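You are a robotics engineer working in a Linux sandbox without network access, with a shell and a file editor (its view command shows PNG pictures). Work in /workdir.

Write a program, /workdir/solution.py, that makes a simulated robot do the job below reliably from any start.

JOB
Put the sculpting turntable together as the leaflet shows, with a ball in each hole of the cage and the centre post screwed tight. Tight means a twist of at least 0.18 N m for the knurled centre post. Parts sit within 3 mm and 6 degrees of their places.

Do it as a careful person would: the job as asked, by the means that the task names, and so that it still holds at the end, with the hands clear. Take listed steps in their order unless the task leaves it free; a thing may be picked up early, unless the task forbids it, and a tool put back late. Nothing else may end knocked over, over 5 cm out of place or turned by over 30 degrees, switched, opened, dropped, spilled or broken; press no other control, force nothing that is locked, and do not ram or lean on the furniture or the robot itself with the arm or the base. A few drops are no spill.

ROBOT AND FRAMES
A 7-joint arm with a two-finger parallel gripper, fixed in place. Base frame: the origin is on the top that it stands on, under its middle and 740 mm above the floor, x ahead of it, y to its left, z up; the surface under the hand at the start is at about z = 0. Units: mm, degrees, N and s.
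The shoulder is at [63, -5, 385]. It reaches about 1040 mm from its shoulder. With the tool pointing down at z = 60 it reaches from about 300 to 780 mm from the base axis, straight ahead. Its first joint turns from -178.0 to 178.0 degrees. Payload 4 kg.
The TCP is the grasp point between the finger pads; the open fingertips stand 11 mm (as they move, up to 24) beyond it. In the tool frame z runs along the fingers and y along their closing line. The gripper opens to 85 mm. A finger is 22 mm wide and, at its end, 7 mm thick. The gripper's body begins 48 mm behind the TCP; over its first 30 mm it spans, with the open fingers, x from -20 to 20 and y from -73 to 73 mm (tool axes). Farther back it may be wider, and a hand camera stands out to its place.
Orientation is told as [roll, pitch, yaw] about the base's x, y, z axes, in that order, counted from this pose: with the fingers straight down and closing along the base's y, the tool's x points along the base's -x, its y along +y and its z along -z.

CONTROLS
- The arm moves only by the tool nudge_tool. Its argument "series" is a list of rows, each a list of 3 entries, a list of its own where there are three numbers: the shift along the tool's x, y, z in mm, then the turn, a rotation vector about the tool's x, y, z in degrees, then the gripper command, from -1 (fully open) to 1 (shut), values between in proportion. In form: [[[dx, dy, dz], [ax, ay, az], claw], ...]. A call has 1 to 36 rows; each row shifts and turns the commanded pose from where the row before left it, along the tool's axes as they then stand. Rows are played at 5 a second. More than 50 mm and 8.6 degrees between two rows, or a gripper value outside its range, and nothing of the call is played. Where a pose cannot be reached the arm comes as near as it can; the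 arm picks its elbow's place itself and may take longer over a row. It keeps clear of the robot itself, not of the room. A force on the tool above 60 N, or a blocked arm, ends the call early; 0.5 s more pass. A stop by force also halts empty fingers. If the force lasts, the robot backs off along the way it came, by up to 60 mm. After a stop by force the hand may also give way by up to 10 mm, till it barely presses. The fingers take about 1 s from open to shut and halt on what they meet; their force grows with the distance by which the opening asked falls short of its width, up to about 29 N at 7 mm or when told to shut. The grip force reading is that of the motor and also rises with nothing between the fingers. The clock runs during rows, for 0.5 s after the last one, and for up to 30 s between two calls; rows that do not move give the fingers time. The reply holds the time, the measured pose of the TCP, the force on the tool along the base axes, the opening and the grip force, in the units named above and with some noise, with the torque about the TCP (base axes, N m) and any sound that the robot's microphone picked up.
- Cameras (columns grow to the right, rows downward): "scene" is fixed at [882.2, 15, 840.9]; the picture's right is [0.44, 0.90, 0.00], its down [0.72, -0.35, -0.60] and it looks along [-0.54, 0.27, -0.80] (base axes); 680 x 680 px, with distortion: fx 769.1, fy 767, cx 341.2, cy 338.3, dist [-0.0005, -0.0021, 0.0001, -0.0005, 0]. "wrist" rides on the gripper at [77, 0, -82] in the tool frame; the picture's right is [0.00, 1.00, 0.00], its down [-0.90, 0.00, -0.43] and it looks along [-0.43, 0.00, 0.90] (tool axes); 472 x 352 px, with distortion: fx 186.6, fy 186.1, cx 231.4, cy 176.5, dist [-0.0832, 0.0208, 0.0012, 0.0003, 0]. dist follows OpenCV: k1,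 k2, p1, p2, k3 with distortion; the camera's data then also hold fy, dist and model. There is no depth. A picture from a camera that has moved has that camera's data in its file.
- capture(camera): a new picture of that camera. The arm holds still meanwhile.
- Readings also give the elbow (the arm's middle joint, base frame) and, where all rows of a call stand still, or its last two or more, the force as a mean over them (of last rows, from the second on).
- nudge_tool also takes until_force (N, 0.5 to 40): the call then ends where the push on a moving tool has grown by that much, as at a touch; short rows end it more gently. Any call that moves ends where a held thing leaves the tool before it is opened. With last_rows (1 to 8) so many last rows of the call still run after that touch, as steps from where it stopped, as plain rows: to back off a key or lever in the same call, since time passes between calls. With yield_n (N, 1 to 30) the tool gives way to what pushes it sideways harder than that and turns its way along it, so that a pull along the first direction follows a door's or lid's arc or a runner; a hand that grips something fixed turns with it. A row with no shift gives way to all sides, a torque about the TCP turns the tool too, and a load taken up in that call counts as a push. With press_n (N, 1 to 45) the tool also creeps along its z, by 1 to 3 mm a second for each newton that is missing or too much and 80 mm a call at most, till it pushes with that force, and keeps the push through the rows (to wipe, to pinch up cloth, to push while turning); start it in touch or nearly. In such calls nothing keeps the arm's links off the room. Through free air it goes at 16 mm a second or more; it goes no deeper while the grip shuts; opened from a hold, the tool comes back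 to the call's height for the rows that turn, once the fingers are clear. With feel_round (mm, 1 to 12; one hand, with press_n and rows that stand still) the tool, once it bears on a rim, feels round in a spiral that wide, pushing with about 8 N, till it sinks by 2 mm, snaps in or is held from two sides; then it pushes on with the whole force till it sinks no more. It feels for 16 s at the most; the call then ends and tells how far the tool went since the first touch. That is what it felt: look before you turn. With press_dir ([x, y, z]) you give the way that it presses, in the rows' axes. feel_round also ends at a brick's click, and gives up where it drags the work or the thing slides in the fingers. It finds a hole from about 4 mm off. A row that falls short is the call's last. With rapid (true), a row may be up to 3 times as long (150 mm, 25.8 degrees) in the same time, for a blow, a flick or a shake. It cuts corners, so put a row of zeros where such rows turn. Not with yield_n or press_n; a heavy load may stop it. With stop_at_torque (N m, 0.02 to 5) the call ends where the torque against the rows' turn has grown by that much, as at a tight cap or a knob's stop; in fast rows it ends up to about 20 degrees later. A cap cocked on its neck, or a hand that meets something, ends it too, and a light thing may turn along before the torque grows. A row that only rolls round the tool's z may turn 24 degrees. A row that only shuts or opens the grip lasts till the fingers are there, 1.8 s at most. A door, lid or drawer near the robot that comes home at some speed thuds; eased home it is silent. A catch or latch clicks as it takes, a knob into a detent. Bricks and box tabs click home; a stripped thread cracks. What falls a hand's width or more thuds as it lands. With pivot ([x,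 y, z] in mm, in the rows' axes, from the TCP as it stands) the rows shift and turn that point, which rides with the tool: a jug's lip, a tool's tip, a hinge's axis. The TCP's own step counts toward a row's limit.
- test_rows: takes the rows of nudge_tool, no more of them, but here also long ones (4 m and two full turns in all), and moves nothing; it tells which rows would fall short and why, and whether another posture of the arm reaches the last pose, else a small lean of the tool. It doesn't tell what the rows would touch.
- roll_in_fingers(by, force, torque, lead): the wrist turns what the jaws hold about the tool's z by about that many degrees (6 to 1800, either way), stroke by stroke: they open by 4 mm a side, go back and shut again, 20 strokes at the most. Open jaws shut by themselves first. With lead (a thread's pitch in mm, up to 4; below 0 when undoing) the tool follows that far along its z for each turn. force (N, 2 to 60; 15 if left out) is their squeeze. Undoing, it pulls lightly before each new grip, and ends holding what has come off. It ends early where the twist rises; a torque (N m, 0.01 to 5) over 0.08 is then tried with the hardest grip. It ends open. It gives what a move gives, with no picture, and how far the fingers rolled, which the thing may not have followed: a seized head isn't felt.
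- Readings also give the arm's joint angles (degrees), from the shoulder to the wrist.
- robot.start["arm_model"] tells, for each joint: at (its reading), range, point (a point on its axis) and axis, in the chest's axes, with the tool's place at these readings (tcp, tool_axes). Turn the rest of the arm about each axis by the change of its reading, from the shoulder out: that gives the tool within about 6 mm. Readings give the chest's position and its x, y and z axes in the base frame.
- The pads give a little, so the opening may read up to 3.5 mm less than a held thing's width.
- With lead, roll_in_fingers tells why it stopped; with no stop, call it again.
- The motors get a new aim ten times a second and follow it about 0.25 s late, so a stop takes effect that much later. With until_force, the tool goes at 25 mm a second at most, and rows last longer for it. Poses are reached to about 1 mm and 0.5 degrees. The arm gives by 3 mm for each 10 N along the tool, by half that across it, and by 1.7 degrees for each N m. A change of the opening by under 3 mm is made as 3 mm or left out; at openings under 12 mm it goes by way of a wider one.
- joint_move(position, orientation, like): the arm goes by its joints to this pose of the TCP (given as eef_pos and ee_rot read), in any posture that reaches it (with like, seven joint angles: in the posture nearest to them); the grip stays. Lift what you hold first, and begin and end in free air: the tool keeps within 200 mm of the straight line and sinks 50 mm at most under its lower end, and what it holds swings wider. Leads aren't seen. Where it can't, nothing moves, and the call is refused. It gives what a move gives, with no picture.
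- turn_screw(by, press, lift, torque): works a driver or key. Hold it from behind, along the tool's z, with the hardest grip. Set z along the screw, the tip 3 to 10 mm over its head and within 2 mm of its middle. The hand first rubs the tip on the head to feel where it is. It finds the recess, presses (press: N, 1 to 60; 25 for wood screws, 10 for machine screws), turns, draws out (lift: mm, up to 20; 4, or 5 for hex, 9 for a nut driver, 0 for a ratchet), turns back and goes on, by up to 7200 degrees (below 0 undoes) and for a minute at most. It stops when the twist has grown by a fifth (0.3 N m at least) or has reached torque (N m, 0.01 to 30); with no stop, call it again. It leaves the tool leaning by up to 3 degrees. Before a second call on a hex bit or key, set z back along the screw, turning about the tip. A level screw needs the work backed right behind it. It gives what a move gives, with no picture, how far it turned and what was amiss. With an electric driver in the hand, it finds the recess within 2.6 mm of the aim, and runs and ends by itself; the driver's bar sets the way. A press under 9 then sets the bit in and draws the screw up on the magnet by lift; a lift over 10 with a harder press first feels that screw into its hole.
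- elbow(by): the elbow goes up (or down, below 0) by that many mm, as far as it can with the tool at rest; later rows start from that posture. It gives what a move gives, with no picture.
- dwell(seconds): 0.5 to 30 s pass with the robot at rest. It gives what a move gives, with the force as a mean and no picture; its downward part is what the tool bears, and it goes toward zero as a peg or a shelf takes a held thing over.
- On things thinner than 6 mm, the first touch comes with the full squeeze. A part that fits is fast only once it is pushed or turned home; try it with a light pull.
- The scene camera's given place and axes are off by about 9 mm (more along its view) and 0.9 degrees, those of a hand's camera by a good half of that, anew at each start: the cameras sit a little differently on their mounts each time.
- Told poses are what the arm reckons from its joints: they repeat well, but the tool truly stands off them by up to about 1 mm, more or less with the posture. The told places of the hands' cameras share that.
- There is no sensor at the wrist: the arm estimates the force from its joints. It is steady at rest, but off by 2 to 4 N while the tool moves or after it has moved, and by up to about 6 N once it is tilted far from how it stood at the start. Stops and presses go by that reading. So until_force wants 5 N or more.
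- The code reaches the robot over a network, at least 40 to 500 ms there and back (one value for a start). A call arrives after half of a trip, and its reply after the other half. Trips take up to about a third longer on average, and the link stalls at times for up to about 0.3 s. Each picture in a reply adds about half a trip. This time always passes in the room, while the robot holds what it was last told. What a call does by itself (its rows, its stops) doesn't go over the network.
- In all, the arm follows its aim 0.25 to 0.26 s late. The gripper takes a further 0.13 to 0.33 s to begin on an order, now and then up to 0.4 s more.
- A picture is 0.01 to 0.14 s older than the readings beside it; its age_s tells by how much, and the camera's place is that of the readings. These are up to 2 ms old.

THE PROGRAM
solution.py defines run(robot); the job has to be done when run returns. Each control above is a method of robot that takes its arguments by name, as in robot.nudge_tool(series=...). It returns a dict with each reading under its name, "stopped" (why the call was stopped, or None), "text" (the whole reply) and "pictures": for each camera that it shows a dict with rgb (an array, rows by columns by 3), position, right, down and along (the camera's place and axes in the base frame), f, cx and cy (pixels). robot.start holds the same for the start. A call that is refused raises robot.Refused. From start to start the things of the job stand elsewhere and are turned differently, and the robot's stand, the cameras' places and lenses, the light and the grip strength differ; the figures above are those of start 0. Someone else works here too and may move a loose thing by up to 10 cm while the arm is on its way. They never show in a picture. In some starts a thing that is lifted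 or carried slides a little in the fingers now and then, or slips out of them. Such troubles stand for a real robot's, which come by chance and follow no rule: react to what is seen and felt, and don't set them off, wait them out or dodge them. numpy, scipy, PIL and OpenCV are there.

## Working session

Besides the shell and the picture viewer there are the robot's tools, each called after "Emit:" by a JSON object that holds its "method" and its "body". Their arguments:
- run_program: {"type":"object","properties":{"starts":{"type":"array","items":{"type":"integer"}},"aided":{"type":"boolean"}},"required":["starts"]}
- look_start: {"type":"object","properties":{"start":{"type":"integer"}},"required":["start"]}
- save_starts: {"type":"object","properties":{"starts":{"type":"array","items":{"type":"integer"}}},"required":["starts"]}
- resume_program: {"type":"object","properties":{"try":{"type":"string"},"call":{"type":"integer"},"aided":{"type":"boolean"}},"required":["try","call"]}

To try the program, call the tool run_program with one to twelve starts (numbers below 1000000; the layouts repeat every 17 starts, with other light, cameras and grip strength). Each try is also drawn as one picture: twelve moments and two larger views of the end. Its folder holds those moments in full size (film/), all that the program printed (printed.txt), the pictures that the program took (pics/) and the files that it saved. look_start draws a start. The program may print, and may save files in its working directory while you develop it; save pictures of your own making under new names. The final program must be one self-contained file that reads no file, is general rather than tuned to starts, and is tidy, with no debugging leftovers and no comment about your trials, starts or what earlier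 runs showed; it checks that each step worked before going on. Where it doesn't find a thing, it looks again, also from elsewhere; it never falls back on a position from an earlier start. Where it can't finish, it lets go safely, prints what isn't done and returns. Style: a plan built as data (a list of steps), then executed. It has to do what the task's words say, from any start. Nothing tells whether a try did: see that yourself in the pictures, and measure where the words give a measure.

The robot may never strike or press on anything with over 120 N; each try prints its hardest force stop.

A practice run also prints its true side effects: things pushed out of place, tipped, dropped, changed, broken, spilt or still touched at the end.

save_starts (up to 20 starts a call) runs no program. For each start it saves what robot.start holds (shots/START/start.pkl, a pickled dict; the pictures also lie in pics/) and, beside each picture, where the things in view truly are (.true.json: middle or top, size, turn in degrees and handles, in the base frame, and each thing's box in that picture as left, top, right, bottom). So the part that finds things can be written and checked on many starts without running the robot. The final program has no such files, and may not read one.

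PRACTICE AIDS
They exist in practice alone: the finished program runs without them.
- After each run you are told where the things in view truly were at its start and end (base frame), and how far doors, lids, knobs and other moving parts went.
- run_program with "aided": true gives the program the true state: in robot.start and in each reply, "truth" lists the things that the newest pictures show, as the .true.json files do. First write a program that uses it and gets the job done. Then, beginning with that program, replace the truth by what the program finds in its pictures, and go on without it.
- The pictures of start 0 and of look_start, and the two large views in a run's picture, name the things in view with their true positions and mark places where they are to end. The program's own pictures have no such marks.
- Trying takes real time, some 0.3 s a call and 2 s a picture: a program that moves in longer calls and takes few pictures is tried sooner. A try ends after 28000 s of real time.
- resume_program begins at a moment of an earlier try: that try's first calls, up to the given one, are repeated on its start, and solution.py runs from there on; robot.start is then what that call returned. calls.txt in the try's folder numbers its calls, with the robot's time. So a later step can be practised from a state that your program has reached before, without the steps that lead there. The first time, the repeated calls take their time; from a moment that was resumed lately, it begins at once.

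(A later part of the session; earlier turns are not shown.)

```bash
cd /workdir && cat src/2_see.py
```

```text
def warmth(image):
    """Above zero for wood and bronze, near zero for steel and the table, below it for blue."""
    return np.log((image[..., 0].clip(0) + 8.0) / (image[..., 2].clip(0) + 8.0))


def woodiness(image):
    warm = warmth(image)
    return np.clip((warm - 0.2) / 0.12, 0, 1) * np.clip((0.95 - warm) / 0.15, 0, 1)


def circle(centre, radius, count=72):
    """An outline: points and the directions in which it runs there."""
    angles = np.linspace(0.0, 360.0, count, endpoint=False)
    return centre + radius * unit(angles), unit(angles + 90.0)


def joined(*outlines):
    return tuple(np.vstack(column) for column in zip(*outlines))


class Chart:
    """What some views show on a level square round a point, as seen from above."""

    def __init__(self, views, centre, half, step=1.0):
        ticks = step * np.arange(-round(half / step), round(half / step) + 1)
        x, y = np.meshgrid(ticks, ticks)
        self.points = centre + np.stack([x, y, np.zeros_like(x)], -1)
        self.step = step
        self.layers = []
        for view in views:
            pixels = view.project(self.points)
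            shown = cv2.erode(view.shows(pixels).astype(np.float32), np.ones((3, 3)))
            self.layers.append((view.colours(pixels), shown))
        self.seen = sum(shown for _, shown in self.layers)
        self.edges = self.total(self.edge_field)

    def total(self, measure):
        return sum((measure(image).T * shown.T).T for image, shown in self.layers)

    def edge_field(self, image):
        """Per point: how much of an edge there is, and its direction as a doubled angle."""
        tone = np.log(image.clip(0) + 40.0)
        dx, dy = (cv2.Sobel(tone, cv2.CV_32F, i, 1 - i) / (8.0 * self.step) for i in (1, 0))
        field = np.stack([dx * dx + dy * dy, dy * dy - dx * dx, -2 * dx * dy]).mean(-1)
        return np.moveaxis(field / (field[0] + 0.025 ** 2), 0, -1)

    def weigh(self, values, kernel):
        return cv2.filter2D(values.astype(np.float32), -1, kernel.astype(np.float32),
                            borderType=cv2.BORDER_CONSTANT)

    def share(self, total, outer, inner=0.0):
        """The mean of a measure over a ring round each point."""
        ticks = self.step * np.arange(-int(outer / self.step), int(outer / self.step) + 1)
        radius = np.hypot(*np.meshgrid(ticks, ticks))
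        ring = (radius >= inner) & (radius <= outer)
        return self.weigh(total, ring) / np.maximum(self.weigh(self.seen, ring), 0.4 * ring.sum())

    def match(self, outline):
        """How well the edges round each point follow an outline that is drawn round the origin."""
        points, runs = outline
        size = int(np.abs(points[:, :2]).max() / self.step) + 3
        cells = np.round(points[:, :2] / self.step).astype(int) + size
        angle = 2 * np.arctan2(runs[:, 1], runs[:, 0])
        stencil = np.zeros((2 * size + 1, 2 * size + 1, 3), np.float32)
        np.add.at(stencil, (cells[:, 1], cells[:, 0]),
                  np.c_[np.ones_like(angle), np.cos(angle), np.sin(angle)])
        stencil = cv2.GaussianBlur(stencil, (0, 0), 0.7)
        fit = sum(self.weigh(self.edges[..., k], stencil[..., k]) for k in (1, 2))
        return fit / np.maximum(self.weigh(self.seen, stencil[..., 0]), 0.7 * len(points))

    def clutter(self, radius):
        """How thickly edges of all directions lie round each point; a single line counts little."""
        edges = [self.share(self.edges[..., k], radius) for k in range(3)]
        return edges[0] - np.hypot(edges[1], edges[2])

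    def peaks(self, score, least, apart):
        """The scores and points that stand out, the best first."""
        score, found = score.copy(), []
        while score.max() >= least and len(found) < 12:
            best = np.unravel_index(score.argmax(), score.shape)
            found.append((float(score[best]), self.points[best]))
            score[np.linalg.norm(self.points - self.points[best], axis=-1) < apart] = -1.0
        return found


def edges_near(view, outline, reach):
    """Looks across an outline, reach pixels to either side, for the strongest edge.

    Returns the edge's pixels, the directions of the search, where the outline is in view
    and where an edge was found.
    """
    points, runs = outline
    pixels = view.project(points)
    along = view.project(points + 0.1 * runs) - pixels
    across = along[:, ::-1] * (1, -1) / (np.linalg.norm(along, axis=1, keepdims=True) + 1e-9)
    offsets = np.arange(-reach - 0.5, reach + 0.51, 0.25)
    line = pixels[:, None] + offsets[None, :, None] * across[:, None]
    profile = view.colours(line)
    slope = np.linalg.norm(profile[:, 4:] - profile[:, :-4], axis=2)
    best = slope.argmax(1)
    inner = np.clip(best, 1, slope.shape[1] - 2)
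    before, peak, after = (slope[np.arange(len(best)), inner + k] for k in (-1, 0, 1))
    offset = offsets[inner + 2] + 0.125 * (before - after) / np.minimum(before - 2 * peak + after, -1e-6)
    shown = view.shows(line).all(1) & runs.any(1)
    found = shown & (best == inner) & (peak > 6.0)
    return pixels + np.where(found, offset, 0.0)[:, None] * across, across, shown, found


def fit(views, shape, guess, spread, reaches=(3, 2, 1.5), remount=False):
    """Adjusts some figures till their outline, shape(figures, eye), lies on the views' edges.

    spread tells how far each figure may be off at the most. With remount, the last six figures
    are the camera's mount. Returns the figures and the share of the outline that has an edge.
    """
    guess, spread = np.array(guess, float), np.array(spread, float)

    def outlines(change):
        figures = guess + change @ ways
        for view in views:
            if remount:
                view.remount(figures[-6:])
            yield view, shape(figures, view.origin)

    def misses(change):
        return [((view.project(points) - pixels) * across).sum(1)[found]
                for (view, (points, _)), (pixels, across, _, found) in zip(outlines(change), edges)]

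    ways = np.diag(spread)[spread > 0]
    change = np.zeros(len(ways))
    for reach in reaches:
        edges = [edges_near(view, outline, reach) for view, outline in outlines(change)]
        change = least_squares(lambda c: np.concatenate(misses(c) + [0.5 * c]), change, bounds=(-1, 1),
                               loss="cauchy", f_scale=reach / 4.0, max_nfev=15).x
    shown = sum(edge[2].sum() for edge in edges)
    whole = sum(runs.any(1).sum() for _, (_, runs) in outlines(change))
    hits = (np.abs(np.concatenate(misses(change))) < 0.8).sum()
    return guess + change @ ways, hits / max(shown, 0.35 * whole)


# ---------------------------------------------------------------- the parts
#
# A part's "lie" is six figures: the middle of its underside, the heading and the tilt of its
# axis, and its spin about that axis. Outlines are drawn in the part's own frame.

HOLE_CIRCLE = 46.0                  # the radius on which the cage's six holes lie
HEAD_RADIUS, HEAD_HEIGHT = 15.3, 13.5


def rim(height, radius, eye, count=72):
    """The top edge of a disc, as far as it stands out against what lies behind."""
    points, runs = circle(height * UP, radius, count)
    facing = ((points - height * UP) * (eye - points)).sum(1) / radius
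    return points, runs * (facing < 0.25 * (eye[2] - height))[:, None]


def cage_holes(height, spin=0.0, count=12):
    return joined(*[circle(height * UP + HOLE_CIRCLE * unit(spin + 60.0 * k), 9.5, count)
                    for k in range(6)])


def foot_outline(eye):
    return circle(22.5 * UP, 62.25)


def cage_outline(eye):
    return joined(rim(6.2, 63.3, eye), cage_holes(6.2))


def ball_outline(eye):
    """The bright cap in which a ball mirrors the room; the rest of it mirrors what it lies on."""
    return circle(14.0 * UP, 8.0, 24)


def plate_outline(eye):
    return joined(circle(20.0 * UP, 71.9), circle(20.0 * UP, 20.7, 24))


def bush_outline(eye):
    return joined(rim(22.5, 25.7, eye, 48), circle(22.5 * UP, 3.9, 12))


def post_outline(eye):
    far = np.hypot(eye[0], eye[1])
    out, side = unit(heading(eye)), unit(heading(eye) + 90.0)
    along = np.r_[np.linspace(1.5, 12.0, 6), np.linspace(19.0, 68.0, 24)]
    radius = np.interp(along, (HEAD_HEIGHT, 14.0, 60.0, 70.0), (HEAD_RADIUS, 4.6, 4.6, 2.5))[:, None]
    above = along - HEAD_HEIGHT
    hidden = (above > 0) & (above * (far - HEAD_RADIUS) < HEAD_RADIUS * (HEAD_HEIGHT - eye[2]))
    pieces = [(np.outer(along, UP) + radius * (sign * side + out * radius / far), np.outer(~hidden, UP))
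              for sign in (-1, 1)]
    angles = np.arange(-180.0, 180.0, 15.0)
    for height, open_to in ((0.0, 180.0 if eye[2] < -15.0 else 90.0),
                            (HEAD_HEIGHT, 155.0 if eye[2] > 30.0 else 90.0)):
        pieces.append((height * UP + HEAD_RADIUS * unit(heading(eye) + angles),
                       unit(heading(eye) + angles + 90.0) * (np.abs(angles) <= open_to)[:, None]))
    return joined(*pieces, (np.array([70.0 * UP] * 2), np.array([side] * 2)))


def glitter(view, centre):
    """How much fine detail there is round a point: a ball is full of reflections, a hole is smooth."""
    chart = Chart([view], centre, 5.0)
    x, y, _ = (chart.points - centre).reshape(-1, 3).T
    inside = np.hypot(x, y) <= 5.0
    tone = np.log(chart.layers[0][0].clip(0).mean(-1) + 40.0).ravel()[inside]
    smooth = np.c_[np.ones_like(x), x, y, x * x, x * y, y * y][inside]
    return float(np.std(tone - smooth @ np.linalg.lstsq(smooth, tone, rcond=None)[0]))


def foot_score(chart):
    """A smooth disc with a blue rim and wood all round."""
    blue = chart.share(chart.total(lambda image: np.clip((-warmth(image) - 0.1) / 0.15, 0, 1)), 72, 58)
    smooth = np.clip(1.3 - 2.2 * chart.share(chart.edges[..., 0], 54, 38) + 3.0 * blue, 0, 1)
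    wood = np.clip(chart.share(chart.total(woodiness), 125, 85) / 0.6, 0, 1)
    return chart.match(circle(ORIGIN, 63.0, 180)) * smooth * wood


def cage_score(chart):
    holes = [chart.match(cage_holes(0.0, spin, 24)) for spin in np.arange(0.0, 60.0, 4.0)]
    return np.minimum(chart.match(circle(ORIGIN, 63.3, 180)), np.max(holes, 0))


def ball_score(chart):
    bare = 1.0 - chart.share(chart.total(woodiness), 6)
    return chart.match(circle(ORIGIN, 8.0, 48)) * chart.share(chart.edges[..., 0], 6) * bare


def plate_score(chart):
    return np.minimum(chart.match(circle(ORIGIN, 71.9, 180)), chart.match(circle(ORIGIN, 20.7)))


def bush_score(chart):
    return np.minimum(chart.match(circle(ORIGIN, 25.7)), 1.3 * chart.match(circle(ORIGIN, 3.9, 24)))


def post_score(chart):
    """The knurled steel head, whichever way it is turned."""
    return chart.clutter(20) * (1.0 - chart.share(chart.total(woodiness), 7))


@dataclass(frozen=True)
class Grip:
    """How a part is taken."""
    width: float                # what the fingers read when they hold it
    opening: float              # their opening before and after
    along: float                # where their tips are, along the part's axis
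    aside: float = 0.0          # how far the part's axis is from their middle


@dataclass(frozen=True)
class Part:
    name: str
    face: float                 # the height of the face by which it is known
    score: Callable             # how much each point of a chart looks like that face
    least: float                # the least score that is worth a closer look
    outline: Callable
    sure: float                 # how well the outline has to fit
    bulk: tuple                 # upright columns round it: (place along its axis, radius, height)
    seat: float                 # the height of its underside in the turntable
    grip: Grip = None

    @property
    def radius(self):
        return self.bulk[0][1]

    @property
    def height(self):
        return max(along + rise for along, _, rise in self.bulk)


FOOT = Part("foot", 22.5, foot_score, 0.5, foot_outline, 0.5,
            ((0, 68, 22.5), (0, 14, 39), (0, 5, 72)), 12.0)
CAGE = Part("cage", 6.2, cage_score, 0.35, cage_outline, 0.42,
            ((0, 63, 6.2), (0, 21, 16)), 34.3, Grip(43.0, 54.0, 9.0))
BALL = Part("ball", 14.0, ball_score, 0.33, ball_outline, 0.52,
            ((0, 9.5, 19),), 34.5, Grip(18.8, 32.0, 5.0))
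PLATE = Part("plate", 20.0, plate_score, 0.45, plate_outline, 0.5,
             ((0, 72, 20),), 43.3, Grip(53.2, 64.0, 10.5, 44.3))
BUSH = Part("bush", 22.5, bush_score, 0.5, bush_outline, 0.5,
            ((0, 26, 22.5),), 51.4, Grip(50.2, 64.0, 13.0))
POST = Part("post", 10.0, post_score, 0.3, post_outline, 0.4,
            ((7, 17, 16), (30, 10, 6), (50, 10, 6), (65, 7, 5)), 73.0, Grip(30.8, 46.0, 3.0))
PIN_GRIP, NARROW_PIN_GRIP = Grip(10.0, 28.0, 33.0), Grip(10.0, 20.0, 33.0)
SIDE_HEAD_GRIP = Grip(30.8, 42.0, 6.5)
PLAY = {"foot": 0.0, "cage": 1.0, "plate": 2.5, "bush": 0.0}    # how far off the axis each may sit

# How far the figures of a lie may be off.
LEVEL = (10, 10, 0, 0, 0, 10)
LYING = (10, 10, 2, 15, 7, 0)
STILL_LYING = (10, 10, 0, 10, 0, 0)
RAISED = (10, 10, 10, 0, 0, 0)
ON_STUD = (0.7, 0.7, 10, 0, 0, 0)


def lie_at(point, z, course=0.0, tilt=0.0, spin=0.0):
    return np.array([point[0], point[1], z, course, tilt, spin], float)


def frame(lie):
    return turn("ZYZ", lie[3:])


def on_axis(lie, along):
    return lie[:3] + along * frame(lie)[:, 2]


def upright(lie):
    return abs(lie[4]) < 45.0


def drawn(part, lie, eye):
    axes = frame(lie)
    points, runs = part.outline((eye - lie[:3]) @ axes)
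    return lie[:3] + points @ axes.T, runs @ axes.T


def cast(outline, eye, centre):
    """An outline as it appears from the eye on the level plane through a centre."""
    def shadow(points):
        return eye + (points - eye) * (eye[2] - centre[2]) / (eye[2] - points[:, 2:]) - centre

    points, runs = (column[outline[1].any(1)] for column in outline)
    return shadow(points), shadow(points + 0.1 * runs) - shadow(points)


def locate(part, views, guesses, slack, spread=None):
    """The lie of a part near the likeliest of some guesses, and how well it fits, from 0 to 1."""
    centre = at(guesses[0], guesses[0][2] + part.face)
    step = 1.5 if len(guesses) > 20 else 1.0
    charts = [Chart([view], centre, slack + 100.0, step) for view in views]
    points = charts[0].points
    near = np.linalg.norm(points - centre, axis=-1) <= slack
    best, lie = -1.0, guesses[0]
    for guess in guesses:
        score = sum(chart.match(cast(drawn(part, guess, view.origin), view.origin, centre))
                    for chart, view in zip(charts, views))[near] / len(views)
        if score.max() > best:
            best, lie = score.max(), guess + np.r_[points[near][score.argmax()] - centre, 0, 0, 0]
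    if spread is None:
        spread = LEVEL if upright(lie) else LYING
    lie, share = fit(views, lambda figures, eye: drawn(part, figures, eye), lie, spread)
    DEV.lie(part.name, lie, best, share)  #dev
    return lie, float(np.sqrt(max(best, 0.0) * share))


# ---------------------------------------------------------------- the bench

BOARD_HALF, BOARD_TOP = np.array([310.0, 150.0]), 12.0
TRAY_MIDDLE, TRAY_HALF, TRAY_TOP = np.array([180.0, -75.0]), np.array([67.0, 45.0]), 24.0
LEAFLET_FOOT, LEAFLET_SLOPE, LEAFLET_HALF, LEAFLET_BACK = 168.0, 62.0, 280.0, 320.0
STAND_MIDDLE, STAND_HALF, STAND_TOP = np.array([25.0, 42.0]), np.array([108.0, 176.0]), 105.0


def board_outline(figures, eye):
    corners = np.array([[1, 1, 0], [-1, 1, 0], [-1, -1, 0], [1, -1, 0]]) * np.r_[BOARD_HALF, 0.0]
    corners = at(figures, BOARD_TOP) + corners @ turn("z", figures[2]).T
    return joined(*[(np.linspace(a, b, 32)[1:-1], np.tile((b - a) / np.linalg.norm(b - a), (30, 1)))
                    for a, b in zip(corners, np.roll(corners, 1, 0))])


def hand_spheres(opening):
    """The hand and the wrist as rows of x, y, z and radius, in the tool frame."""
    half, tip = opening / 2, tip_reach(opening)
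    finger = [(x, half + 3.5, tip - 4, 4) for x in (-7, 0, 7)] + [
        (-5, half + 6, tip - 15, 6), (5, half + 6, tip - 15, 6), (0, half + 9, tip - 32, 12),
        (0, half + 18, tip - 50, 18), (0, 52, -62, 26), (0, 20, -62, 26), (62, 22, -149, 36)]
    middle = [(80, 0, -93, 33), (48, 0, -95, 30), (-44, 0, -98, 33)]
    wrist = [(0, 0, z, 55) for z in range(-120, -400, -40)]
    return np.array(finger + [(x, -y, z, r) for x, y, z, r in finger] + middle + wrist, float)


class Bench:
    """The board's own frame, with y toward the leaflet, and what is known to stand where."""

    def __init__(self, views, foot):
        chart = Chart(views, at(foot, BOARD_TOP), 480.0, 2.0)
        wood = chart.total(woodiness) > 0.5 * chart.seen
        wood = cv2.morphologyEx(wood.astype(np.uint8), cv2.MORPH_OPEN, np.ones((4, 4)))
        _, patches, sizes, _ = cv2.connectedComponentsWithStats(wood)
        if len(sizes) < 2:
            raise Trouble("the board is not in sight")
        patch = chart.points[patches == 1 + sizes[1:, cv2.CC_STAT_AREA].argmax()]
        middle, (length, width), angle = cv2.minAreaRect(patch[:, :2].astype(np.float32))
        guess = [*middle, angle if length > width else angle + 90.0]
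        figures, share = fit(views, board_outline, guess, (20, 20, 4), (6, 4, 2.5, 1.5))
        DEV.note("board", np.round(guess, 1), length, width, figures.round(1), share)  #dev
        if share < 0.35:
            raise Trouble("the board's edges are not clear")
        self.middle, self.axes = at(figures, 0.0), turn("z", figures[2])
        x, y = np.moveaxis(self.local(chart.points), -1, 0)
        light = chart.total(lambda image: image.mean(-1))
        beside = [(np.abs(x) < 150.0) & (np.abs(side * y - 250.0) < 50.0) for side in (1, -1)]
        if np.argmax([light[strip].sum() / (chart.seen[strip].sum() + 1.0) for strip in beside]):
            self.axes = self.axes @ turn("z", 180.0)
        self.loose = []                 # the parts that lie about, each with its lie
        self.built = [(FOOT, foot)]     # those that are in the turntable

    def local(self, points):
        return ((points - self.middle) @ self.axes)[..., :2]

    def point(self, x, y):
        point = self.middle + self.axes @ np.array([x, y, 0.0])
        return at(point, self.ground(point))

    def ground(self, points, margin=0.0):
        """The height of the table, the board or its tray, each taken wider by the margin."""
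        local = self.local(points)
        on_board = (np.abs(local) < BOARD_HALF + margin).all(-1)
        on_tray = (np.abs(local - TRAY_MIDDLE) < TRAY_HALF + margin).all(-1)
        return np.maximum(BOARD_TOP * on_board, TRAY_TOP * on_tray)

    def room(self, points, but=None):
        """How far points are from the leaflet, the robot's stand and the parts but one."""
        x, y = np.moveaxis(self.local(points), -1, 0)
        z, slope = points[..., 2], np.radians(LEAFLET_SLOPE)
        leaflet = np.maximum((LEAFLET_FOOT - y) * np.sin(slope) + z * np.cos(slope),
                             np.abs(x) - LEAFLET_HALF)
        stand = np.maximum((np.abs(points[..., :2] - STAND_MIDDLE) - STAND_HALF).max(-1), z - STAND_TOP)
        rooms = [leaflet, LEAFLET_BACK - y, stand]
        for part, lie in self.loose + self.built:
            for along, radius, rise in part.bulk if part is not but or part is FOOT else ():
                base = on_axis(lie, along)
                aside = np.linalg.norm(points[..., :2] - base[:2], axis=-1)
                rooms.append(np.maximum(aside - radius, z - base[2] - rise))
        return np.min(rooms, 0)

    def hand_room(self, pose, opening, but=None):
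        """How far each piece of the hand is from everything."""
        spheres = hand_spheres(opening)
        points = pose.p + spheres[:, :3] @ pose.axes.T
        return np.minimum(self.room(points, but), points[:, 2] - self.ground(points, 4.0)) - spheres[:, 3]

    def lies(self, part):
        """Where loose parts of this kind were last seen."""
        return [lie for other, lie in self.loose if other is part]

    def forget(self, part, near):
        """Strikes out the loose part of this kind that was nearest to a point."""
        kind = [k for k, (other, _) in enumerate(self.loose) if other is part]
        if kind:
            del self.loose[min(kind, key=lambda k: gap(self.loose[k][1], near))]

    @property
    def axis(self):
        """The foot's lie, which is that of the turntable's axis."""
        return self.built[0][1]

    def placed(self, part):
        """The lie of a part of the turntable."""
        for other, lie in self.built:
            if other is part:
                return lie
        raise Trouble(f"the {part.name} is not in its place")

    def take_out(self, part):
        self.built = [entry for entry in self.built if entry[0] is not part]

    def top_seen(self, index, lie):
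        """Notes where a part of the turntable was seen. The rest follow it, but for its play."""
        part, old = self.built[index]
        off = (lie - self.axis)[:2]
        shift = (lie - old)[:2] if gap(lie, old) > 6.0 else off * max(
            1.0 - PLAY[part.name] / (np.linalg.norm(off) + 1e-9), 0.0)
        self.built = [(other, place + np.r_[shift, 0, 0, 0, 0]) for other, place in self.built]
        self.built[index] = (part, lie)

    def guesses(self, part, point):
        """The ways in which a loose part may lie at a point."""
        if part is CAGE:
            return [lie_at(point, point[2], spin=spin) for spin in np.arange(0.0, 60.0, 4.0)]
        if part is not POST:
            return [lie_at(point, point[2])]
        levels = {float(self.ground(point, margin)) for margin in (-25.0, 25.0)}
        return [lie_at(point, level + 17.0, course, tilt) for level in sorted(levels)
                for tilt in ((88.0, 101.0, 113.0) if level else (88.0, 101.0))
                for course in np.arange(0.0, 360.0, 7.5)] + [lie_at(point, level) for level in levels]

    def sightings(self, part, views, centre, half):
        """Where the views seem to show a loose part of this kind, the clearest first."""
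        found = []
        levels = {BALL: (-2.5 + TRAY_TOP, BOARD_TOP, 0.0), POST: (BOARD_TOP,)}.get(part, (BOARD_TOP, 0.0))
        for level in levels:
            chart = Chart(views, at(centre, level + part.face), half, 1.0 if part is BALL else 1.5)
            points = chart.points * (1, 1, 0)
            free = self.room(points, part) > (22.0 if part is POST else 0.5 * part.radius)
            if part is not POST:
                free &= (self.ground(points, 6.0) >= level) & (self.ground(points, -6.0) <= level + 3.0)
            found += [(score, at(point, level)) for score, point
                      in chart.peaks(part.score(chart) * free, part.least, part.radius + 10.0)]
        kept = []
        for score, point in sorted(found, key=lambda sighting: -sighting[0]):
            if all(gap(point, other) > part.radius + 10.0 for other in kept):
                kept.append(point)
                DEV.note("sighting", part.name, point.round(), round(score, 2))  #dev
        return kept

    def spot(self, part, views, centre, half, strictness=1.0):
        """The loose parts of this kind that the views show: how well each fits, and its lie."""
        found = []
        for point in self.sightings(part, views, centre, half)[:8 if part is BALL else 2]:
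            lie, sure = locate(part, views, self.guesses(part, point), 25.0 if part is POST else 4.0)
            if sure > strictness * part.sure:
                found.append((sure, lie))
        return sorted(found, key=lambda entry: -entry[0])
```

```bash
cd /workdir && cat src/3_job.py
```

```text
# ---------------------------------------------------------------- the job

SURVEY_Z, LOOKOUT_Z, OVER_POST_Z, CARRY_Z, BALL_CARRY_Z = 300.0, 220.0, 195.0, 140.0, 95.0
LOOKOUTS = ((-250, 30), (250, 0), (0, -40), (-400, 100), (420, 0), (-200, -230), (200, -250))
TWISTS = np.arange(-140.0, 141.0, 10.0)
STUD_TOP, THREAD_START, THREAD_PITCH = 84.0, 81.0, 1.25
SLIDE = 6.5                         # how far a part may have slid down in the fingers
TIGHT, ROLL_TORQUE = 0.18, 0.22     # N m: what the job asks for, and where the rolling ends
PIN_SLANT = 82.0                    # the angle of pin and fingers at which the post can be stood up
MAX_LEAN = 63.0                     # how far the hand can lean close to the board
SELF_RIGHTING = 27.0                # the tilt from which the post settles on its head


@dataclass
class Hold:
    """How a part sits in the fingers."""
    part: Part
    grip: Grip
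    offset: np.ndarray              # from the TCP to its underside, in the tool frame
    slant: float                    # how far its axis is turned about the fingers' closing line
    misses: int = 0                 # how often it did not get to its place

    @classmethod
    def seen(cls, part, grip, lie, arm):
        x, _, z = frame(lie)[:, 2] @ arm.axes
        offset = (lie[:3] - arm.p) @ arm.axes
        offset[1] = grip.aside
        return cls(part, grip, offset, float(np.degrees(np.arctan2(x, -z))))

    @property
    def upright(self):
        return abs(self.slant) < 45.0

    def lie(self, pose):
        point, tilt = pose.p + pose.axes @ self.offset, self.slant - pose.lean
        return lie_at(point, point[2], pose.yaw + 180.0 * (tilt > 0), abs(tilt))

    def pose_for(self, point, yaw, tilt=0.0):
        """The pose of the hand that brings the part's underside to a point."""
        pose = Pose(np.array(point[:3]), yaw, self.slant - tilt)
        return pose.shifted(-pose.axes @ self.offset)

    def corners(self, pose):
        """Points that span the part."""
        lie = self.lie(pose)
        levels = ([(0.0, 17.0), (17.0, 17.0), (70.0, 5.0)] if self.part is POST
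                  else [(0.0, self.part.radius), (self.part.face, self.part.radius)])
        return lie[:3] + np.vstack([circle(z * UP, r, 24)[0] for z, r in levels]) @ frame(lie).T


class Job:
    def __init__(self, robot):
        self.robot = robot
        self.arm = Arm(robot)
        self.mount = np.zeros(6)
        self.bench = None
        self.hold = None
        self.overviews = self.sweep()
        self.lost_at = None             # where a part last went missing
        self.blanks = []                # where the fingers reached for a part in vain
        self.strictness = 1.0           # eased when a whole search finds nothing
        self.twist = None               # the twist that the post has borne, once it is tight

    # ------------------------------------------------------------ getting about

    def view_of(self, picture):
        """A picture of the hand's camera, without the fingers and what they hold."""
        view = View(picture, self.mount, (self.arm.p, self.arm.axes, self.arm.opening))
        if self.hold:
            view.hide(self.hold.corners(self.arm.pose), 4)
        return view

    def look(self):
        reply = self.robot.capture(camera="wrist")
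        DEV.view("look", reply, self.view_of(reply["pictures"]["wrist"]), self.mount)  #dev
        if self.hold: DEV.lie(self.hold.part.name, self.hold.lie(replace(self.arm.pose, p=self.arm.p)), 0, 0)  #dev
        return self.view_of(reply["pictures"]["wrist"])

    def go(self, goal):
        """Goes to a pose, over whatever stands in the way."""
        self.cross(goal)
        if self.arm.tangled:
            self.untangle()
            self.cross(goal)
        self.arm.move(goal, 120.0)

    def cross(self, goal):
        """Brings the hand over a pose. It travels as upright as it can, and leans on the spot."""
        here = self.arm.pose
        if gap(here.p, goal.p) < 15.0 and abs(wrap(here.yaw - goal.yaw)) + abs(here.lean - goal.lean) < 15.0:
            return
        low = [BALL_CARRY_Z] if self.hold and self.hold.part is BALL else []
        for z in low + [CARRY_Z, 190.0, 250.0, 320.0]:
            first, last = (pose.level(max(z, pose.p[2])) for pose in (here, goal))
            steep, flat = sorted((first, last), key=lambda pose: -abs(pose.lean))
            middle = replace(steep, lean=flat.lean)
            if all(map(self.clear, way(first, middle, 100.0) + way(middle, last, 100.0))):
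                break
        for pose in (first, middle, last):
            self.arm.move(pose, 150.0 if self.hold else 250.0)

    def rise(self, z):
        self.arm.move(self.arm.pose.level(max(self.arm.p[2], z)), 80.0)

    def untangle(self):
        """Puts the arm's posture right, high over the board's front edge."""
        point = self.bench.point(0.0, -BOARD_HALF[1])
        point = at(ARM_AXIS, 330.0) + 450.0 * unit(bearing(point))
        self.cross(Pose(point, yaw_for(point, np.clip(self.arm.pose.twist, -120.0, 120.0))))
        self.arm.untangle()

    def clear(self, pose):
        if self.hold and self.bench.room(self.hold.corners(pose)).min() < 8.0:
            return False
        return self.bench.hand_room(pose, self.arm.opening).min() > 5.0

    def easiest(self, poses, opening, twist=0.0, but=None):
        """Of some poses, the one with the most room that is nearest to a twist of the hand."""
        def cost(rank, pose):
            room = self.bench.hand_room(pose.shifted(4.0 * UP), opening, but)
            if room.min() < 0.0 or not (pose.reachable and pose.shifted(30.0 * UP).reachable):
                return np.inf
            tight = np.sum(np.maximum(10.0 - room, 0.0) ** 2) / 50.0
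            return tight + abs(pose.twist - twist) / 90.0 + rank / len(poses) / 4.0 + abs(pose.lean) / 5.0

        costs = [cost(rank, pose) for rank, pose in enumerate(poses)]
        if not np.isfinite(costs).any():
            raise Trouble("there is no room for the hand")
        return poses[int(np.argmin(costs))]

    def look_at(self, point, z, back, twist=0.0):
        """Takes a picture from over a point; back moves the camera toward it."""
        reach = np.clip(gap(point, ARM_AXIS), 290.0, 680.0)
        point = at(ARM_AXIS, z) + reach * unit(bearing(point))
        poses = [Pose(point + rise * UP + back * unit(yaw), yaw)
                 for rise in (0.0, 70.0) for yaw in yaw_for(point, TWISTS)]
        self.go(self.easiest(poses, self.arm.opening, twist))
        return self.look()

    # ------------------------------------------------------------ the first look round

    def find_foot(self, views):
        for view in views:
            chart = Chart([view], at(ARM_AXIS, FOOT.seat + FOOT.face), 860.0, 2.5)
            for _, point in chart.peaks(foot_score(chart), FOOT.least, 100.0):
                return lie_at(point, FOOT.seat)
        raise Trouble("the foot is not in sight")

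    def sweep(self):
        """The pictures of the start, then more from high up, further and further round the robot."""
        pictures, start = self.robot.start["pictures"], bearing(self.arm.p)
        yield from [View(pictures["scene"]), self.view_of(pictures["wrist"])]
        for swing in (0, 35, -35, 70, -70, 105, -105):
            point = at(ARM_AXIS, SURVEY_Z + 60.0) + 420.0 * unit(np.clip(start + swing, -110, 110))
            self.rise(SURVEY_Z)
            self.arm.move(Pose(point, yaw_for(point, 0.0)))
            yield self.look()

    def circle_foot(self):
        """Pictures of the foot from four sides, high up and then low down; returns them and its lie."""
        foot, views = self.find_foot(self.overviews), []
        self.rise(SURVEY_Z + 10.0)
        side = np.copysign(1.0, self.arm.state["joint angles"][6])
        for z, twists in ((SURVEY_Z, (120, 40, -40, -120)), (CARRY_Z - 10.0, (-120, -40, 40, 120))):
            for twist in twists:
                yaw = yaw_for(foot, side * twist)
                self.arm.move(Pose(at(foot, z) + 30.0 * unit(yaw), yaw))
                views.append(self.look())
                if z == SURVEY_Z:
                    foot = self.find_foot(views[-1:])
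        return views, foot

    def take_stock(self, views):
        """Notes the loose parts that the views show; of balls, those on the tray."""
        for part, count in ((CAGE, 1), (PLATE, 1), (BUSH, 1), (BALL, 6), (POST, 1)):
            found = [entry for view in views for entry in self.bench.spot(part, [view], view.origin, 260.0)]
            kept = []
            for _, lie in sorted(found, key=lambda entry: -entry[0]):
                if all(gap(lie, other) > 25.0 for other in kept) and (part is not BALL or lie[2] > BOARD_TOP):
                    kept.append(lie)
            self.bench.loose += [(part, lie) for lie in kept[:count]]

    def survey(self):
        """Finds the foot, the board and the parts, and learns how the hand's camera sits."""
        views, foot = self.circle_foot()
        (_, foot), = self.calibrate(views, [(FOOT, foot)], (14, 9, 5, 3, 2))
        self.bench = bench = Bench(views[:4], foot)
        lookouts = [self.look_at(bench.point(x, y), LOOKOUT_Z, 20.0) for x, y in LOOKOUTS[:3]]
        self.take_stock(lookouts)
        discs = bench.built + [entry for entry in bench.loose if entry[0] in (CAGE, PLATE, BUSH)]
        bench.built = self.calibrate(views + lookouts, discs, (4, 2.5, 1.5, 1.5))[:1]

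    def calibrate(self, views, parts, reaches):
        """Fits the camera's mount so that all views agree on where some parts are."""
        def shape(figures, eye):
            return joined(*[drawn(part, lie, eye) for (part, _), lie in zip(parts, figures.reshape(-1, 6))])

        guess = np.concatenate([lie for _, lie in parts] + [self.mount])
        spread = np.r_[np.tile((25, 25, 0, 0, 0, 0), len(parts)), 25, 25, 25, 2.5, 2.5, 2.5]
        figures, share = fit(views, shape, guess, spread, reaches, remount=True)
        DEV.note("calibration", figures[-6:].round(2), figures[:2].round(2), share)  #dev
        if share < 0.55:
            raise Trouble("the pictures do not agree")
        self.mount = figures[-6:]
        return [(part, lie) for (part, _), lie in zip(parts, figures.reshape(-1, 6))]

    def surveyed(self):
        return self.bench is not None

    # ------------------------------------------------------------ finding and taking a part

    def search(self, part):
        """Where a loose part may be: where it was last seen, then what more lookouts show."""
        yield from self.bench.lies(part)
        points = [self.bench.point(x, y) for x, y in LOOKOUTS]
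        first = self.arm.p if self.lost_at is None else self.lost_at
        for point in [first] + sorted(points, key=lambda point: gap(point, first)):
            try:
                view = self.look_at(point, LOOKOUT_Z, 20.0)
            except Trouble:
                continue
            yield from [lie for _, lie in self.bench.spot(part, [view], view.origin, 300.0, self.strictness)]

    def leads(self, part):
        """What a search finds; places where the fingers have twice reached in vain come last."""
        doubtful = []
        for lie in self.search(part):
            if sum(gap(lie, blank) < 15.0 for blank in self.blanks) < 2:
                yield lie
            else:
                doubtful.append(lie)
        yield from doubtful

    def inspect(self, part, lie):
        """Looks at a loose part from close by; returns its lie, or None if it is not there."""
        twists = (-50.0, 50.0) if part is POST and not upright(lie) else (0.0,)
        point = on_axis(lie, 25.0 if part is POST else 0.0)
        z = max(on_axis(lie, part.height)[2] + 45.0, 100.0)
        views = [self.look_at(point, z, 20.0, twist) for twist in twists]
        return self.nearest(part, views, lie)

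    def nearest(self, part, views, lie):
        """The part of this kind that the views show nearest to where it should be."""
        found = self.bench.spot(part, views, lie, 130.0, self.strictness)
        if part is BALL:
            found.sort(key=lambda entry: gap(entry[1], lie))
        return found[0][1] if found else None

    def grasp_for(self, part, lie):
        """How to take a part that lies so: the grip and the pose of the hand."""
        if not upright(lie):
            return self.grasp_for_lying_post(lie)
        grip, poses = part.grip, []
        for lean in (0.0, -8.0, 8.0):
            for yaw in yaw_for(lie, TWISTS):
                pose = Pose(on_axis(lie, grip.along), yaw, lean)
                poses.append(pose.shifted(-grip.aside * pose.axes[:, 1]).backed(tip_reach(grip.width)))
        return grip, self.easiest(poses, grip.opening, but=part)

    def grasp_for_lying_post(self, lie):
        """By the pin with a leaning hand, ready to be stood up; failing that, from straight above."""
        course, tilt = lie[3:5]
        ways = [(grip, course + 180.0, PIN_SLANT - tilt) for grip in (PIN_GRIP, NARROW_PIN_GRIP)]
        ways += [(grip, yaw, 0.0) for grip in (PIN_GRIP, NARROW_PIN_GRIP, SIDE_HEAD_GRIP)
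                 for yaw in (course + 180.0, course)]
        for depths in ((8.0, 7.0, 6.0, 5.0), (4.0, 3.0, 2.0)):
            for grip, yaw, lean in ways:
                for depth in depths:
                    pose = Pose(on_axis(lie, grip.along), yaw, lean).backed(tip_reach(grip.width) - depth)
                    room = min(self.bench.hand_room(pose.backed(back), opening, POST).min()
                               for back, opening in ((0, grip.width), (0, grip.opening), (45, grip.opening)))
                    if room > 2.0 and pose.reachable:
                        return grip, pose
        raise Trouble("there is no room to take the post")

    def approach(self, part):
        """Brings the open fingers over a part; returns its lie, the grip and the pose to take it in."""
        for lie in self.leads(part):
            self.bench.forget(part, lie)
            if part is POST:
                lie = self.inspect(part, lie)
            for _ in range(5):
                if lie is None:
                    break
                grip, pose = self.grasp_for(part, lie)
                self.arm.fingers(grip.opening)
                self.bench.loose.append((part, lie))
                self.go(pose.backed(part.height - grip.along + 22.0 if upright(lie) else 42.0))
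                self.bench.forget(part, lie)
                view = self.look()
                seen, sure = locate(part, [view], [lie], 5.0, LEVEL if upright(lie) else STILL_LYING)
                if sure > self.strictness * part.sure and gap(seen, lie) < 4.0:
                    shift = on_axis(seen, grip.along) - on_axis(lie, grip.along)
                    return seen, grip, pose.shifted(shift)
                lie = self.inspect(part, lie) if part is POST else self.nearest(part, [view], lie)
        self.strictness = max(0.85 * self.strictness, 0.7)
        raise Trouble(f"the {part.name} is not to be found")
< truncated lines 300-324 >
...ot within so much of the goal.
        """
        self.arm.settle(goal.level(self.arm.pose.p[2]))
        for left in range(rounds, -1, -1):
            self.arm.feel(self.arm.pose.level(goal.p[2] - press))
            DEV.note("short", self.hold.part.name, round(self.arm.p[2] - goal.p[2], 1))  #dev
            if self.arm.p[2] - goal.p[2] < within:
                return True
            if left:
                self.arm.play([self.arm.pose] * 3, press_n=8.0, feel_round=4.0)
        return False

    def release(self, rise=45.0):
        """Opens the fingers and draws them back; a finger inside the plate stays where it is."""
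        grip, self.hold = self.hold.grip, None
        if grip.aside:
            self.arm.fingers(grip.width + 7.0, -2.3 * self.arm.axes[:, 1])
        else:
            self.arm.fingers(grip.opening)
        self.arm.move(self.arm.pose.backed(rise), 60.0)

    def free_spots(self, radius):
        """Level places on the board with this much room round them, the nearest first."""
        points = [self.bench.point(x, y) for x in range(-240, 241, 40) for y in range(-100, 61, 40)]
        points = [point for point in points if self.bench.room(at(point, 0.0)) > radius + 30.0
                  and self.bench.ground(point, radius) == self.bench.ground(point, -0.7 * radius) == BOARD_TOP]
        return sorted(points, key=lambda point: gap(point, self.arm.p))

    def set_down(self):
        """Lays the held part on a free place; the post across the arm, so that it is easy to take."""
        hold = self.hold
        lying = not hold.upright
        tilt = np.copysign(101.0, hold.slant) if lying else 0.0
        poses = []
        for point in self.free_spots(55.0 if hold.part is POST else hold.part.radius):
            for yaw in yaw_for(point, np.array([-90.0, 90.0] if lying else [0.0, -60.0, 60.0])):
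                shift = 16.5 * UP + np.sign(tilt) * 35.0 * unit(yaw) if lying else ORIGIN
                poses.append(hold.pose_for(point + shift, yaw, tilt))
        goal = self.easiest(poses, hold.grip.opening)
        self.go(goal.shifted(55.0 * UP))
        self.arm.feel(goal.shifted(-4.0 * UP), 22.0)
        self.bench.loose.append((hold.part, hold.lie(self.arm.pose)))
        self.release()

    # ------------------------------------------------------------ the turntable

    def see_top(self, view, by=(FOOT, CAGE, PLATE, BUSH)):
        """Finds the turntable by the topmost of some parts; returns how far it had moved, if seen."""
        built = self.bench.built
        index = max(k for k, (part, _) in enumerate(built) if part in by)
        part, old = built[index]
        spins = np.arange(-28.0, 29.0, 4.0) if part is CAGE else [0.0]
        lie, sure = locate(part, [view], [old + (0, 0, 0, 0, 0, spin) for spin in spins], 110.0)
        if sure < part.sure:
            return np.inf
        self.bench.top_seen(index, lie)
        return gap(lie, old)

    def aim(self, twist=0.0):
        """With a part in the hand: looks at the turntable till it holds still; returns the hand's yaw."""
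        back = 45.0 if self.hold.part is POST else 70.0
        for further, aside in ((0, 0), (0, 0), (15, -25), (15, -25), (-15, -50), (-15, -50)):
            if self.see_top(self.look_at(self.bench.axis, CARRY_Z, back + further, twist + aside)) < 4.0:
                return self.arm.pose.yaw
        raise Trouble("the turntable is not to be seen standing still")

    def stack(self, part):
        """Puts a part over the spindle."""
        if not self.hold:
            self.pick(part)
        yaw = self.aim()
        above = self.hold.pose_for(at(self.bench.axis, STUD_TOP + 12.0), yaw)
        self.go(above)
        if not self.lower(self.hold.pose_for(at(self.bench.axis, part.seat), yaw), SLIDE, rounds=2):
            self.arm.move(self.arm.pose.level(above.p[2]), 60.0)
            raise Trouble(f"the {part.name} did not go down to its place")
        self.release()

    def sits(self, part):
        """Whether a part is seen in its place on the spindle. One that is perched there counts as loose."""
        spins = np.arange(0.0, 60.0, 4.0) if part is CAGE else [0.0]
        perched = []
        for twist in (0.0, 60.0, -60.0):
            view = self.look_at(self.bench.axis, CARRY_Z, 35.0, twist)
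            lie, sure = locate(part, [view], [lie_at(self.bench.axis, part.seat, spin=s) for s in spins], 20.0)
            raised, surer = locate(part, [view], [lie + (0, 0, rise, 0, 0, 0) for rise in (0, 6, 12)], 12.0, RAISED)
            if sure > part.sure and abs(raised[2] - part.seat) < 3.5:
                self.bench.built.append((part, lie_at(self.bench.axis, part.seat)))
                self.bench.top_seen(-1, lie)
                return True
            if surer > part.sure and raised[2] > part.seat:
                perched = [(part, raised)]
        self.bench.loose += perched
        return False

    def holes(self):
        cage = self.bench.placed(CAGE)
        return [at(cage, BALL.seat) + HOLE_CIRCLE * unit(cage[5] + 60.0 * k) for k in range(6)]

    def filled(self, hole):
        return any(part is BALL and gap(lie, hole) < 20.0 for part, lie in self.bench.built)

    def add_ball(self, _):
        empty = [k for k, hole in enumerate(self.holes()) if not self.filled(hole)]
        if not empty:
            return
        if not self.hold:
            self.pick(BALL)
        index = min(empty, key=lambda k: gap(self.holes()[k], self.arm.p))
        for aside in (0.0, 0.0, 30.0, -30.0):
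            hole = self.holes()[index]
            inward = wrap(180.0 + heading(hole - self.bench.axis[:3]) - bearing(hole) + aside)
            poses = [self.hold.pose_for(hole + 2.5 * UP, yaw) for yaw in yaw_for(hole, TWISTS)]
            goal = self.easiest(poses, BALL.grip.opening, inward)
            self.go(goal.level(BALL_CARRY_Z))
            moved = self.see_top(self.look())
            shift = self.holes()[index] - hole
            if moved < 4.0 and np.linalg.norm(shift) < 4.0:
                self.lower(goal.shifted(shift), SLIDE, press=0.0)
                self.release()
                self.bench.built.append((BALL, lie_at(hole + shift, BALL.seat)))
                return
        raise Trouble("the cage is not to be seen standing still")

    def balls_in(self, count):
        """Whether so many balls are seen in the cage's holes. A surprise is looked at from more sides."""
        expected = np.array([self.filled(hole) for hole in self.holes()])
        glitters, full = [], None
        for aside in (0.0, 60.0, -120.0):
            view = self.look_at(self.bench.axis, CARRY_Z, 40.0, wrap(self.arm.pose.twist + aside))
            if np.isfinite(self.see_top(view)):
                glitters.append([glitter(view, at(hole, 43.0)) for hole in self.holes()])
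                [DEV.note("hole", hole.round(1), round(glitter(view, at(hole, 43.0)), 3), "true", [t["centre"] for t in DEV.truth or [] if t["name"].endswith("ball") and gap(t["centre"], hole) < 9]) for hole in self.holes()]  #dev
                full = np.mean(glitters, 0) > np.where(expected, 0.026, 0.036)
                if (full == expected).all():
                    break
        if full is None:
            raise Trouble("the cage is not to be seen")
        self.bench.take_out(BALL)
        self.bench.built += [(BALL, lie_at(hole, BALL.seat)) for hole in np.array(self.holes())[full]]
        return full.sum() >= count

    # ------------------------------------------------------------ the centre post

    def take_post_to_stand(self):
        """Takes the post so that it can be stood up; lays it more handily first if need be."""
        for _ in range(3):
            if not self.hold:
                self.pick(POST)
            by_pin = self.hold.grip is not SIDE_HEAD_GRIP
            if self.hold.upright or (by_pin and 0.0 < self.hold.slant < MAX_LEAN + SELF_RIGHTING):
                return
            self.set_down()
        raise Trouble("the post could not be taken by its pin")

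    def stand_post(self):
        """Stands the post on its head, on the empty tray if there is room."""
        self.take_post_to_stand()
        if self.hold.upright:
            self.set_down()
            return
        tilt = max(self.hold.slant - MAX_LEAN, 0.0)
        lift = POST.radius * np.sin(np.radians(tilt)) * UP
        poses = [self.hold.pose_for(point + lift, yaw, tilt)
                 for point in [self.bench.point(*TRAY_MIDDLE)] + self.free_spots(30.0)
                 for yaw in yaw_for(point, np.array([50.0, 70.0, -50.0]))]
        goal = self.easiest(poses, self.hold.grip.opening, 50.0)
        place = self.hold.lie(goal)[:3] - lift
        self.go(goal.shifted(25.0 * UP))
        self.arm.feel(goal.shifted(-12.0 * UP), 12.0, 6.0)
        self.release(55.0)
        self.bench.loose.append((POST, lie_at(place, place[2])))

    def post_stands(self):
        """Whether the post is seen standing where it was put."""
        for lie in filter(upright, self.bench.lies(POST)):
            seen, sure = locate(POST, [self.look_at(lie, CARRY_Z, 20.0)], [lie], 20.0)
            self.bench.forget(POST, lie)
            if sure > POST.sure:
                self.bench.loose.append((POST, seen))
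                return True
            self.lost_at = lie[:3]
        return False

    def start_post(self):
        """Takes the post by its head, sets it on the stud and turns it till the thread holds it."""
        if not self.hold:
            self.pick(POST)
        if not self.hold.upright:
            self.stand_post()
            self.pick(POST)
        hold, yaw = self.hold, self.aim(110.0)
        above = hold.pose_for(at(self.bench.axis, STUD_TOP + 10.0), yaw)
        self.go(above)
        self.lower(hold.pose_for(at(self.bench.axis, THREAD_START), yaw), 1.5, 4.0, min(hold.misses, 1))
        centre = hold.lie(self.arm.pose)
        self.arm.play([hold.pose_for(centre, yaw - 20.0 * k) for k in range(1, 11)], press_n=5.0)
        if self.arm.feel(self.arm.pose.shifted(7.0 * UP), 6.0, 8.0) < 3.0:
            self.arm.move(self.arm.pose.level(above.p[2]), 20.0)
            raise Trouble("the thread did not take")
        self.release(OVER_POST_Z - self.arm.p[2])

    def post_on_stud(self):
        """Whether the post is seen standing on the stud; notes how high."""
        bench = self.bench
        bench.take_out(POST)
        bench.built.append((POST, lie_at(bench.axis, THREAD_START)))
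        self.arm.fingers(FULL_OPEN)
        for twist in (self.arm.pose.twist, 70.0, 0.0, -70.0):
            view = self.look_at(bench.axis, OVER_POST_Z, -40.0, twist)
            self.see_top(view, by=(PLATE,))
            guesses = [lie_at(bench.placed(PLATE), z) for z in np.linspace(POST.seat, THREAD_START, 3)]
            lie, sure = locate(POST, [view], guesses, 1.0, ON_STUD)
            if sure > 0.45:
                bench.built[-1] = (POST, lie)
                return True
        bench.take_out(POST)
        return False

    def tighten_post(self):
        """Rolls the post down the stud till the twist rises, then pulls it tight."""
        def by_head(point, z):
            return Pose(at(point, z + 4.0 + tip_reach(POST.grip.width)), yaw_for(point, 70.0))

        lie = self.bench.placed(POST)
        grasp = by_head(lie, np.clip(lie[2], POST.seat, THREAD_START - 1.0))
        self.arm.fingers(POST.grip.opening)
        self.go(grasp.level(OVER_POST_Z))
        self.arm.settle(grasp.shifted(25.0 * UP))
        if self.arm.feel(grasp) < 3.0:
            for _ in range(4):
                if self.arm.roll(900.0, ROLL_TORQUE, THREAD_PITCH):
                    break
            self.arm.fingers(POST.grip.opening)
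            self.arm.move(by_head(self.arm.p, POST.seat))
            self.twist = self.arm.wring(POST.grip.width, TIGHT)
            self.arm.fingers(POST.grip.opening)
        self.rise(OVER_POST_Z)

    def post_tight(self):
        """Whether the post is seen down on the bush, and has borne the twist."""
        seated = self.post_on_stud() and self.bench.placed(POST)[2] < POST.seat + 4.0
        if seated and self.twist:
            print(f"The post bore a twist of {self.twist:.2f} N m.")
        return seated and self.twist is not None

    # ------------------------------------------------------------ running the plan

    def attempt(self, title, action, *arguments):
        DEV.note("==", title, action.__name__)  #dev
        try:
            return action(self, *arguments)
        except (Trouble, self.robot.Refused) as trouble:
            print(f"{title}: {trouble}")
            DEV.note("!!", trouble)  #dev
            return False

    def carry_out(self, step):
        """Does a step and checks it, several times if need be; returns whether it is done."""
        for _ in range(step.tries):
            self.attempt(step.title, step.do, *step.arguments)
            if self.hold:
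                self.attempt(step.title, Job.recover)
            if not self.hold and self.attempt(step.title, step.check, *step.arguments):
                return True
        return False

    def recover(self):
        """A part did not get to its place: it has fallen, or it is tried again, or taken afresh."""
        if self.arm.load is None:
            self.arm.wait(1.0)
            if self.arm.opening < 4.0:
                self.hold, self.lost_at = None, self.arm.p
                self.rise(CARRY_Z)
                return
            self.hold.misses += 1
        self.hold.misses += 1
        if self.hold.misses > 1:
            self.set_down()

    def lay_aside(self):
        if self.hold:
            self.set_down()

    def withdraw(self):
        """Opens the hand and lifts it clear."""
        self.hold = None
        self.arm.fingers(max(self.arm.opening, POST.grip.opening))
        self.rise(LOOKOUT_Z)


@dataclass(frozen=True)
class Step:
    title: str
    do: Callable
    check: Callable
    arguments: tuple = ()
    tries: int = 8


PLAN = [
    Step("look the bench over", Job.survey, Job.surveyed, tries=3),
    Step("cage over the spindle", Job.stack, Job.sits, (CAGE,)),
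    *[Step(f"ball {count} into the cage", Job.add_ball, Job.balls_in, (count,)) for count in range(1, 7)],
    Step("plate onto the balls", Job.stack, Job.sits, (PLATE,)),
    Step("bush into the plate", Job.stack, Job.sits, (BUSH,)),
    Step("centre post stood on its head", Job.stand_post, Job.post_stands),
    Step("centre post onto the stud", Job.start_post, Job.post_on_stud),
    Step("centre post screwed tight", Job.tighten_post, Job.post_tight, tries=4),
]


def run(robot):
    job = Job(robot)
    for number, step in enumerate(PLAN):
        if not job.carry_out(step):
            print("Not done:", "; ".join(rest.title for rest in PLAN[number:]))
            break
    else:
        print("The turntable is put together.")
    for action in (Job.lay_aside, Job.withdraw):
        job.attempt("letting go", action)
```

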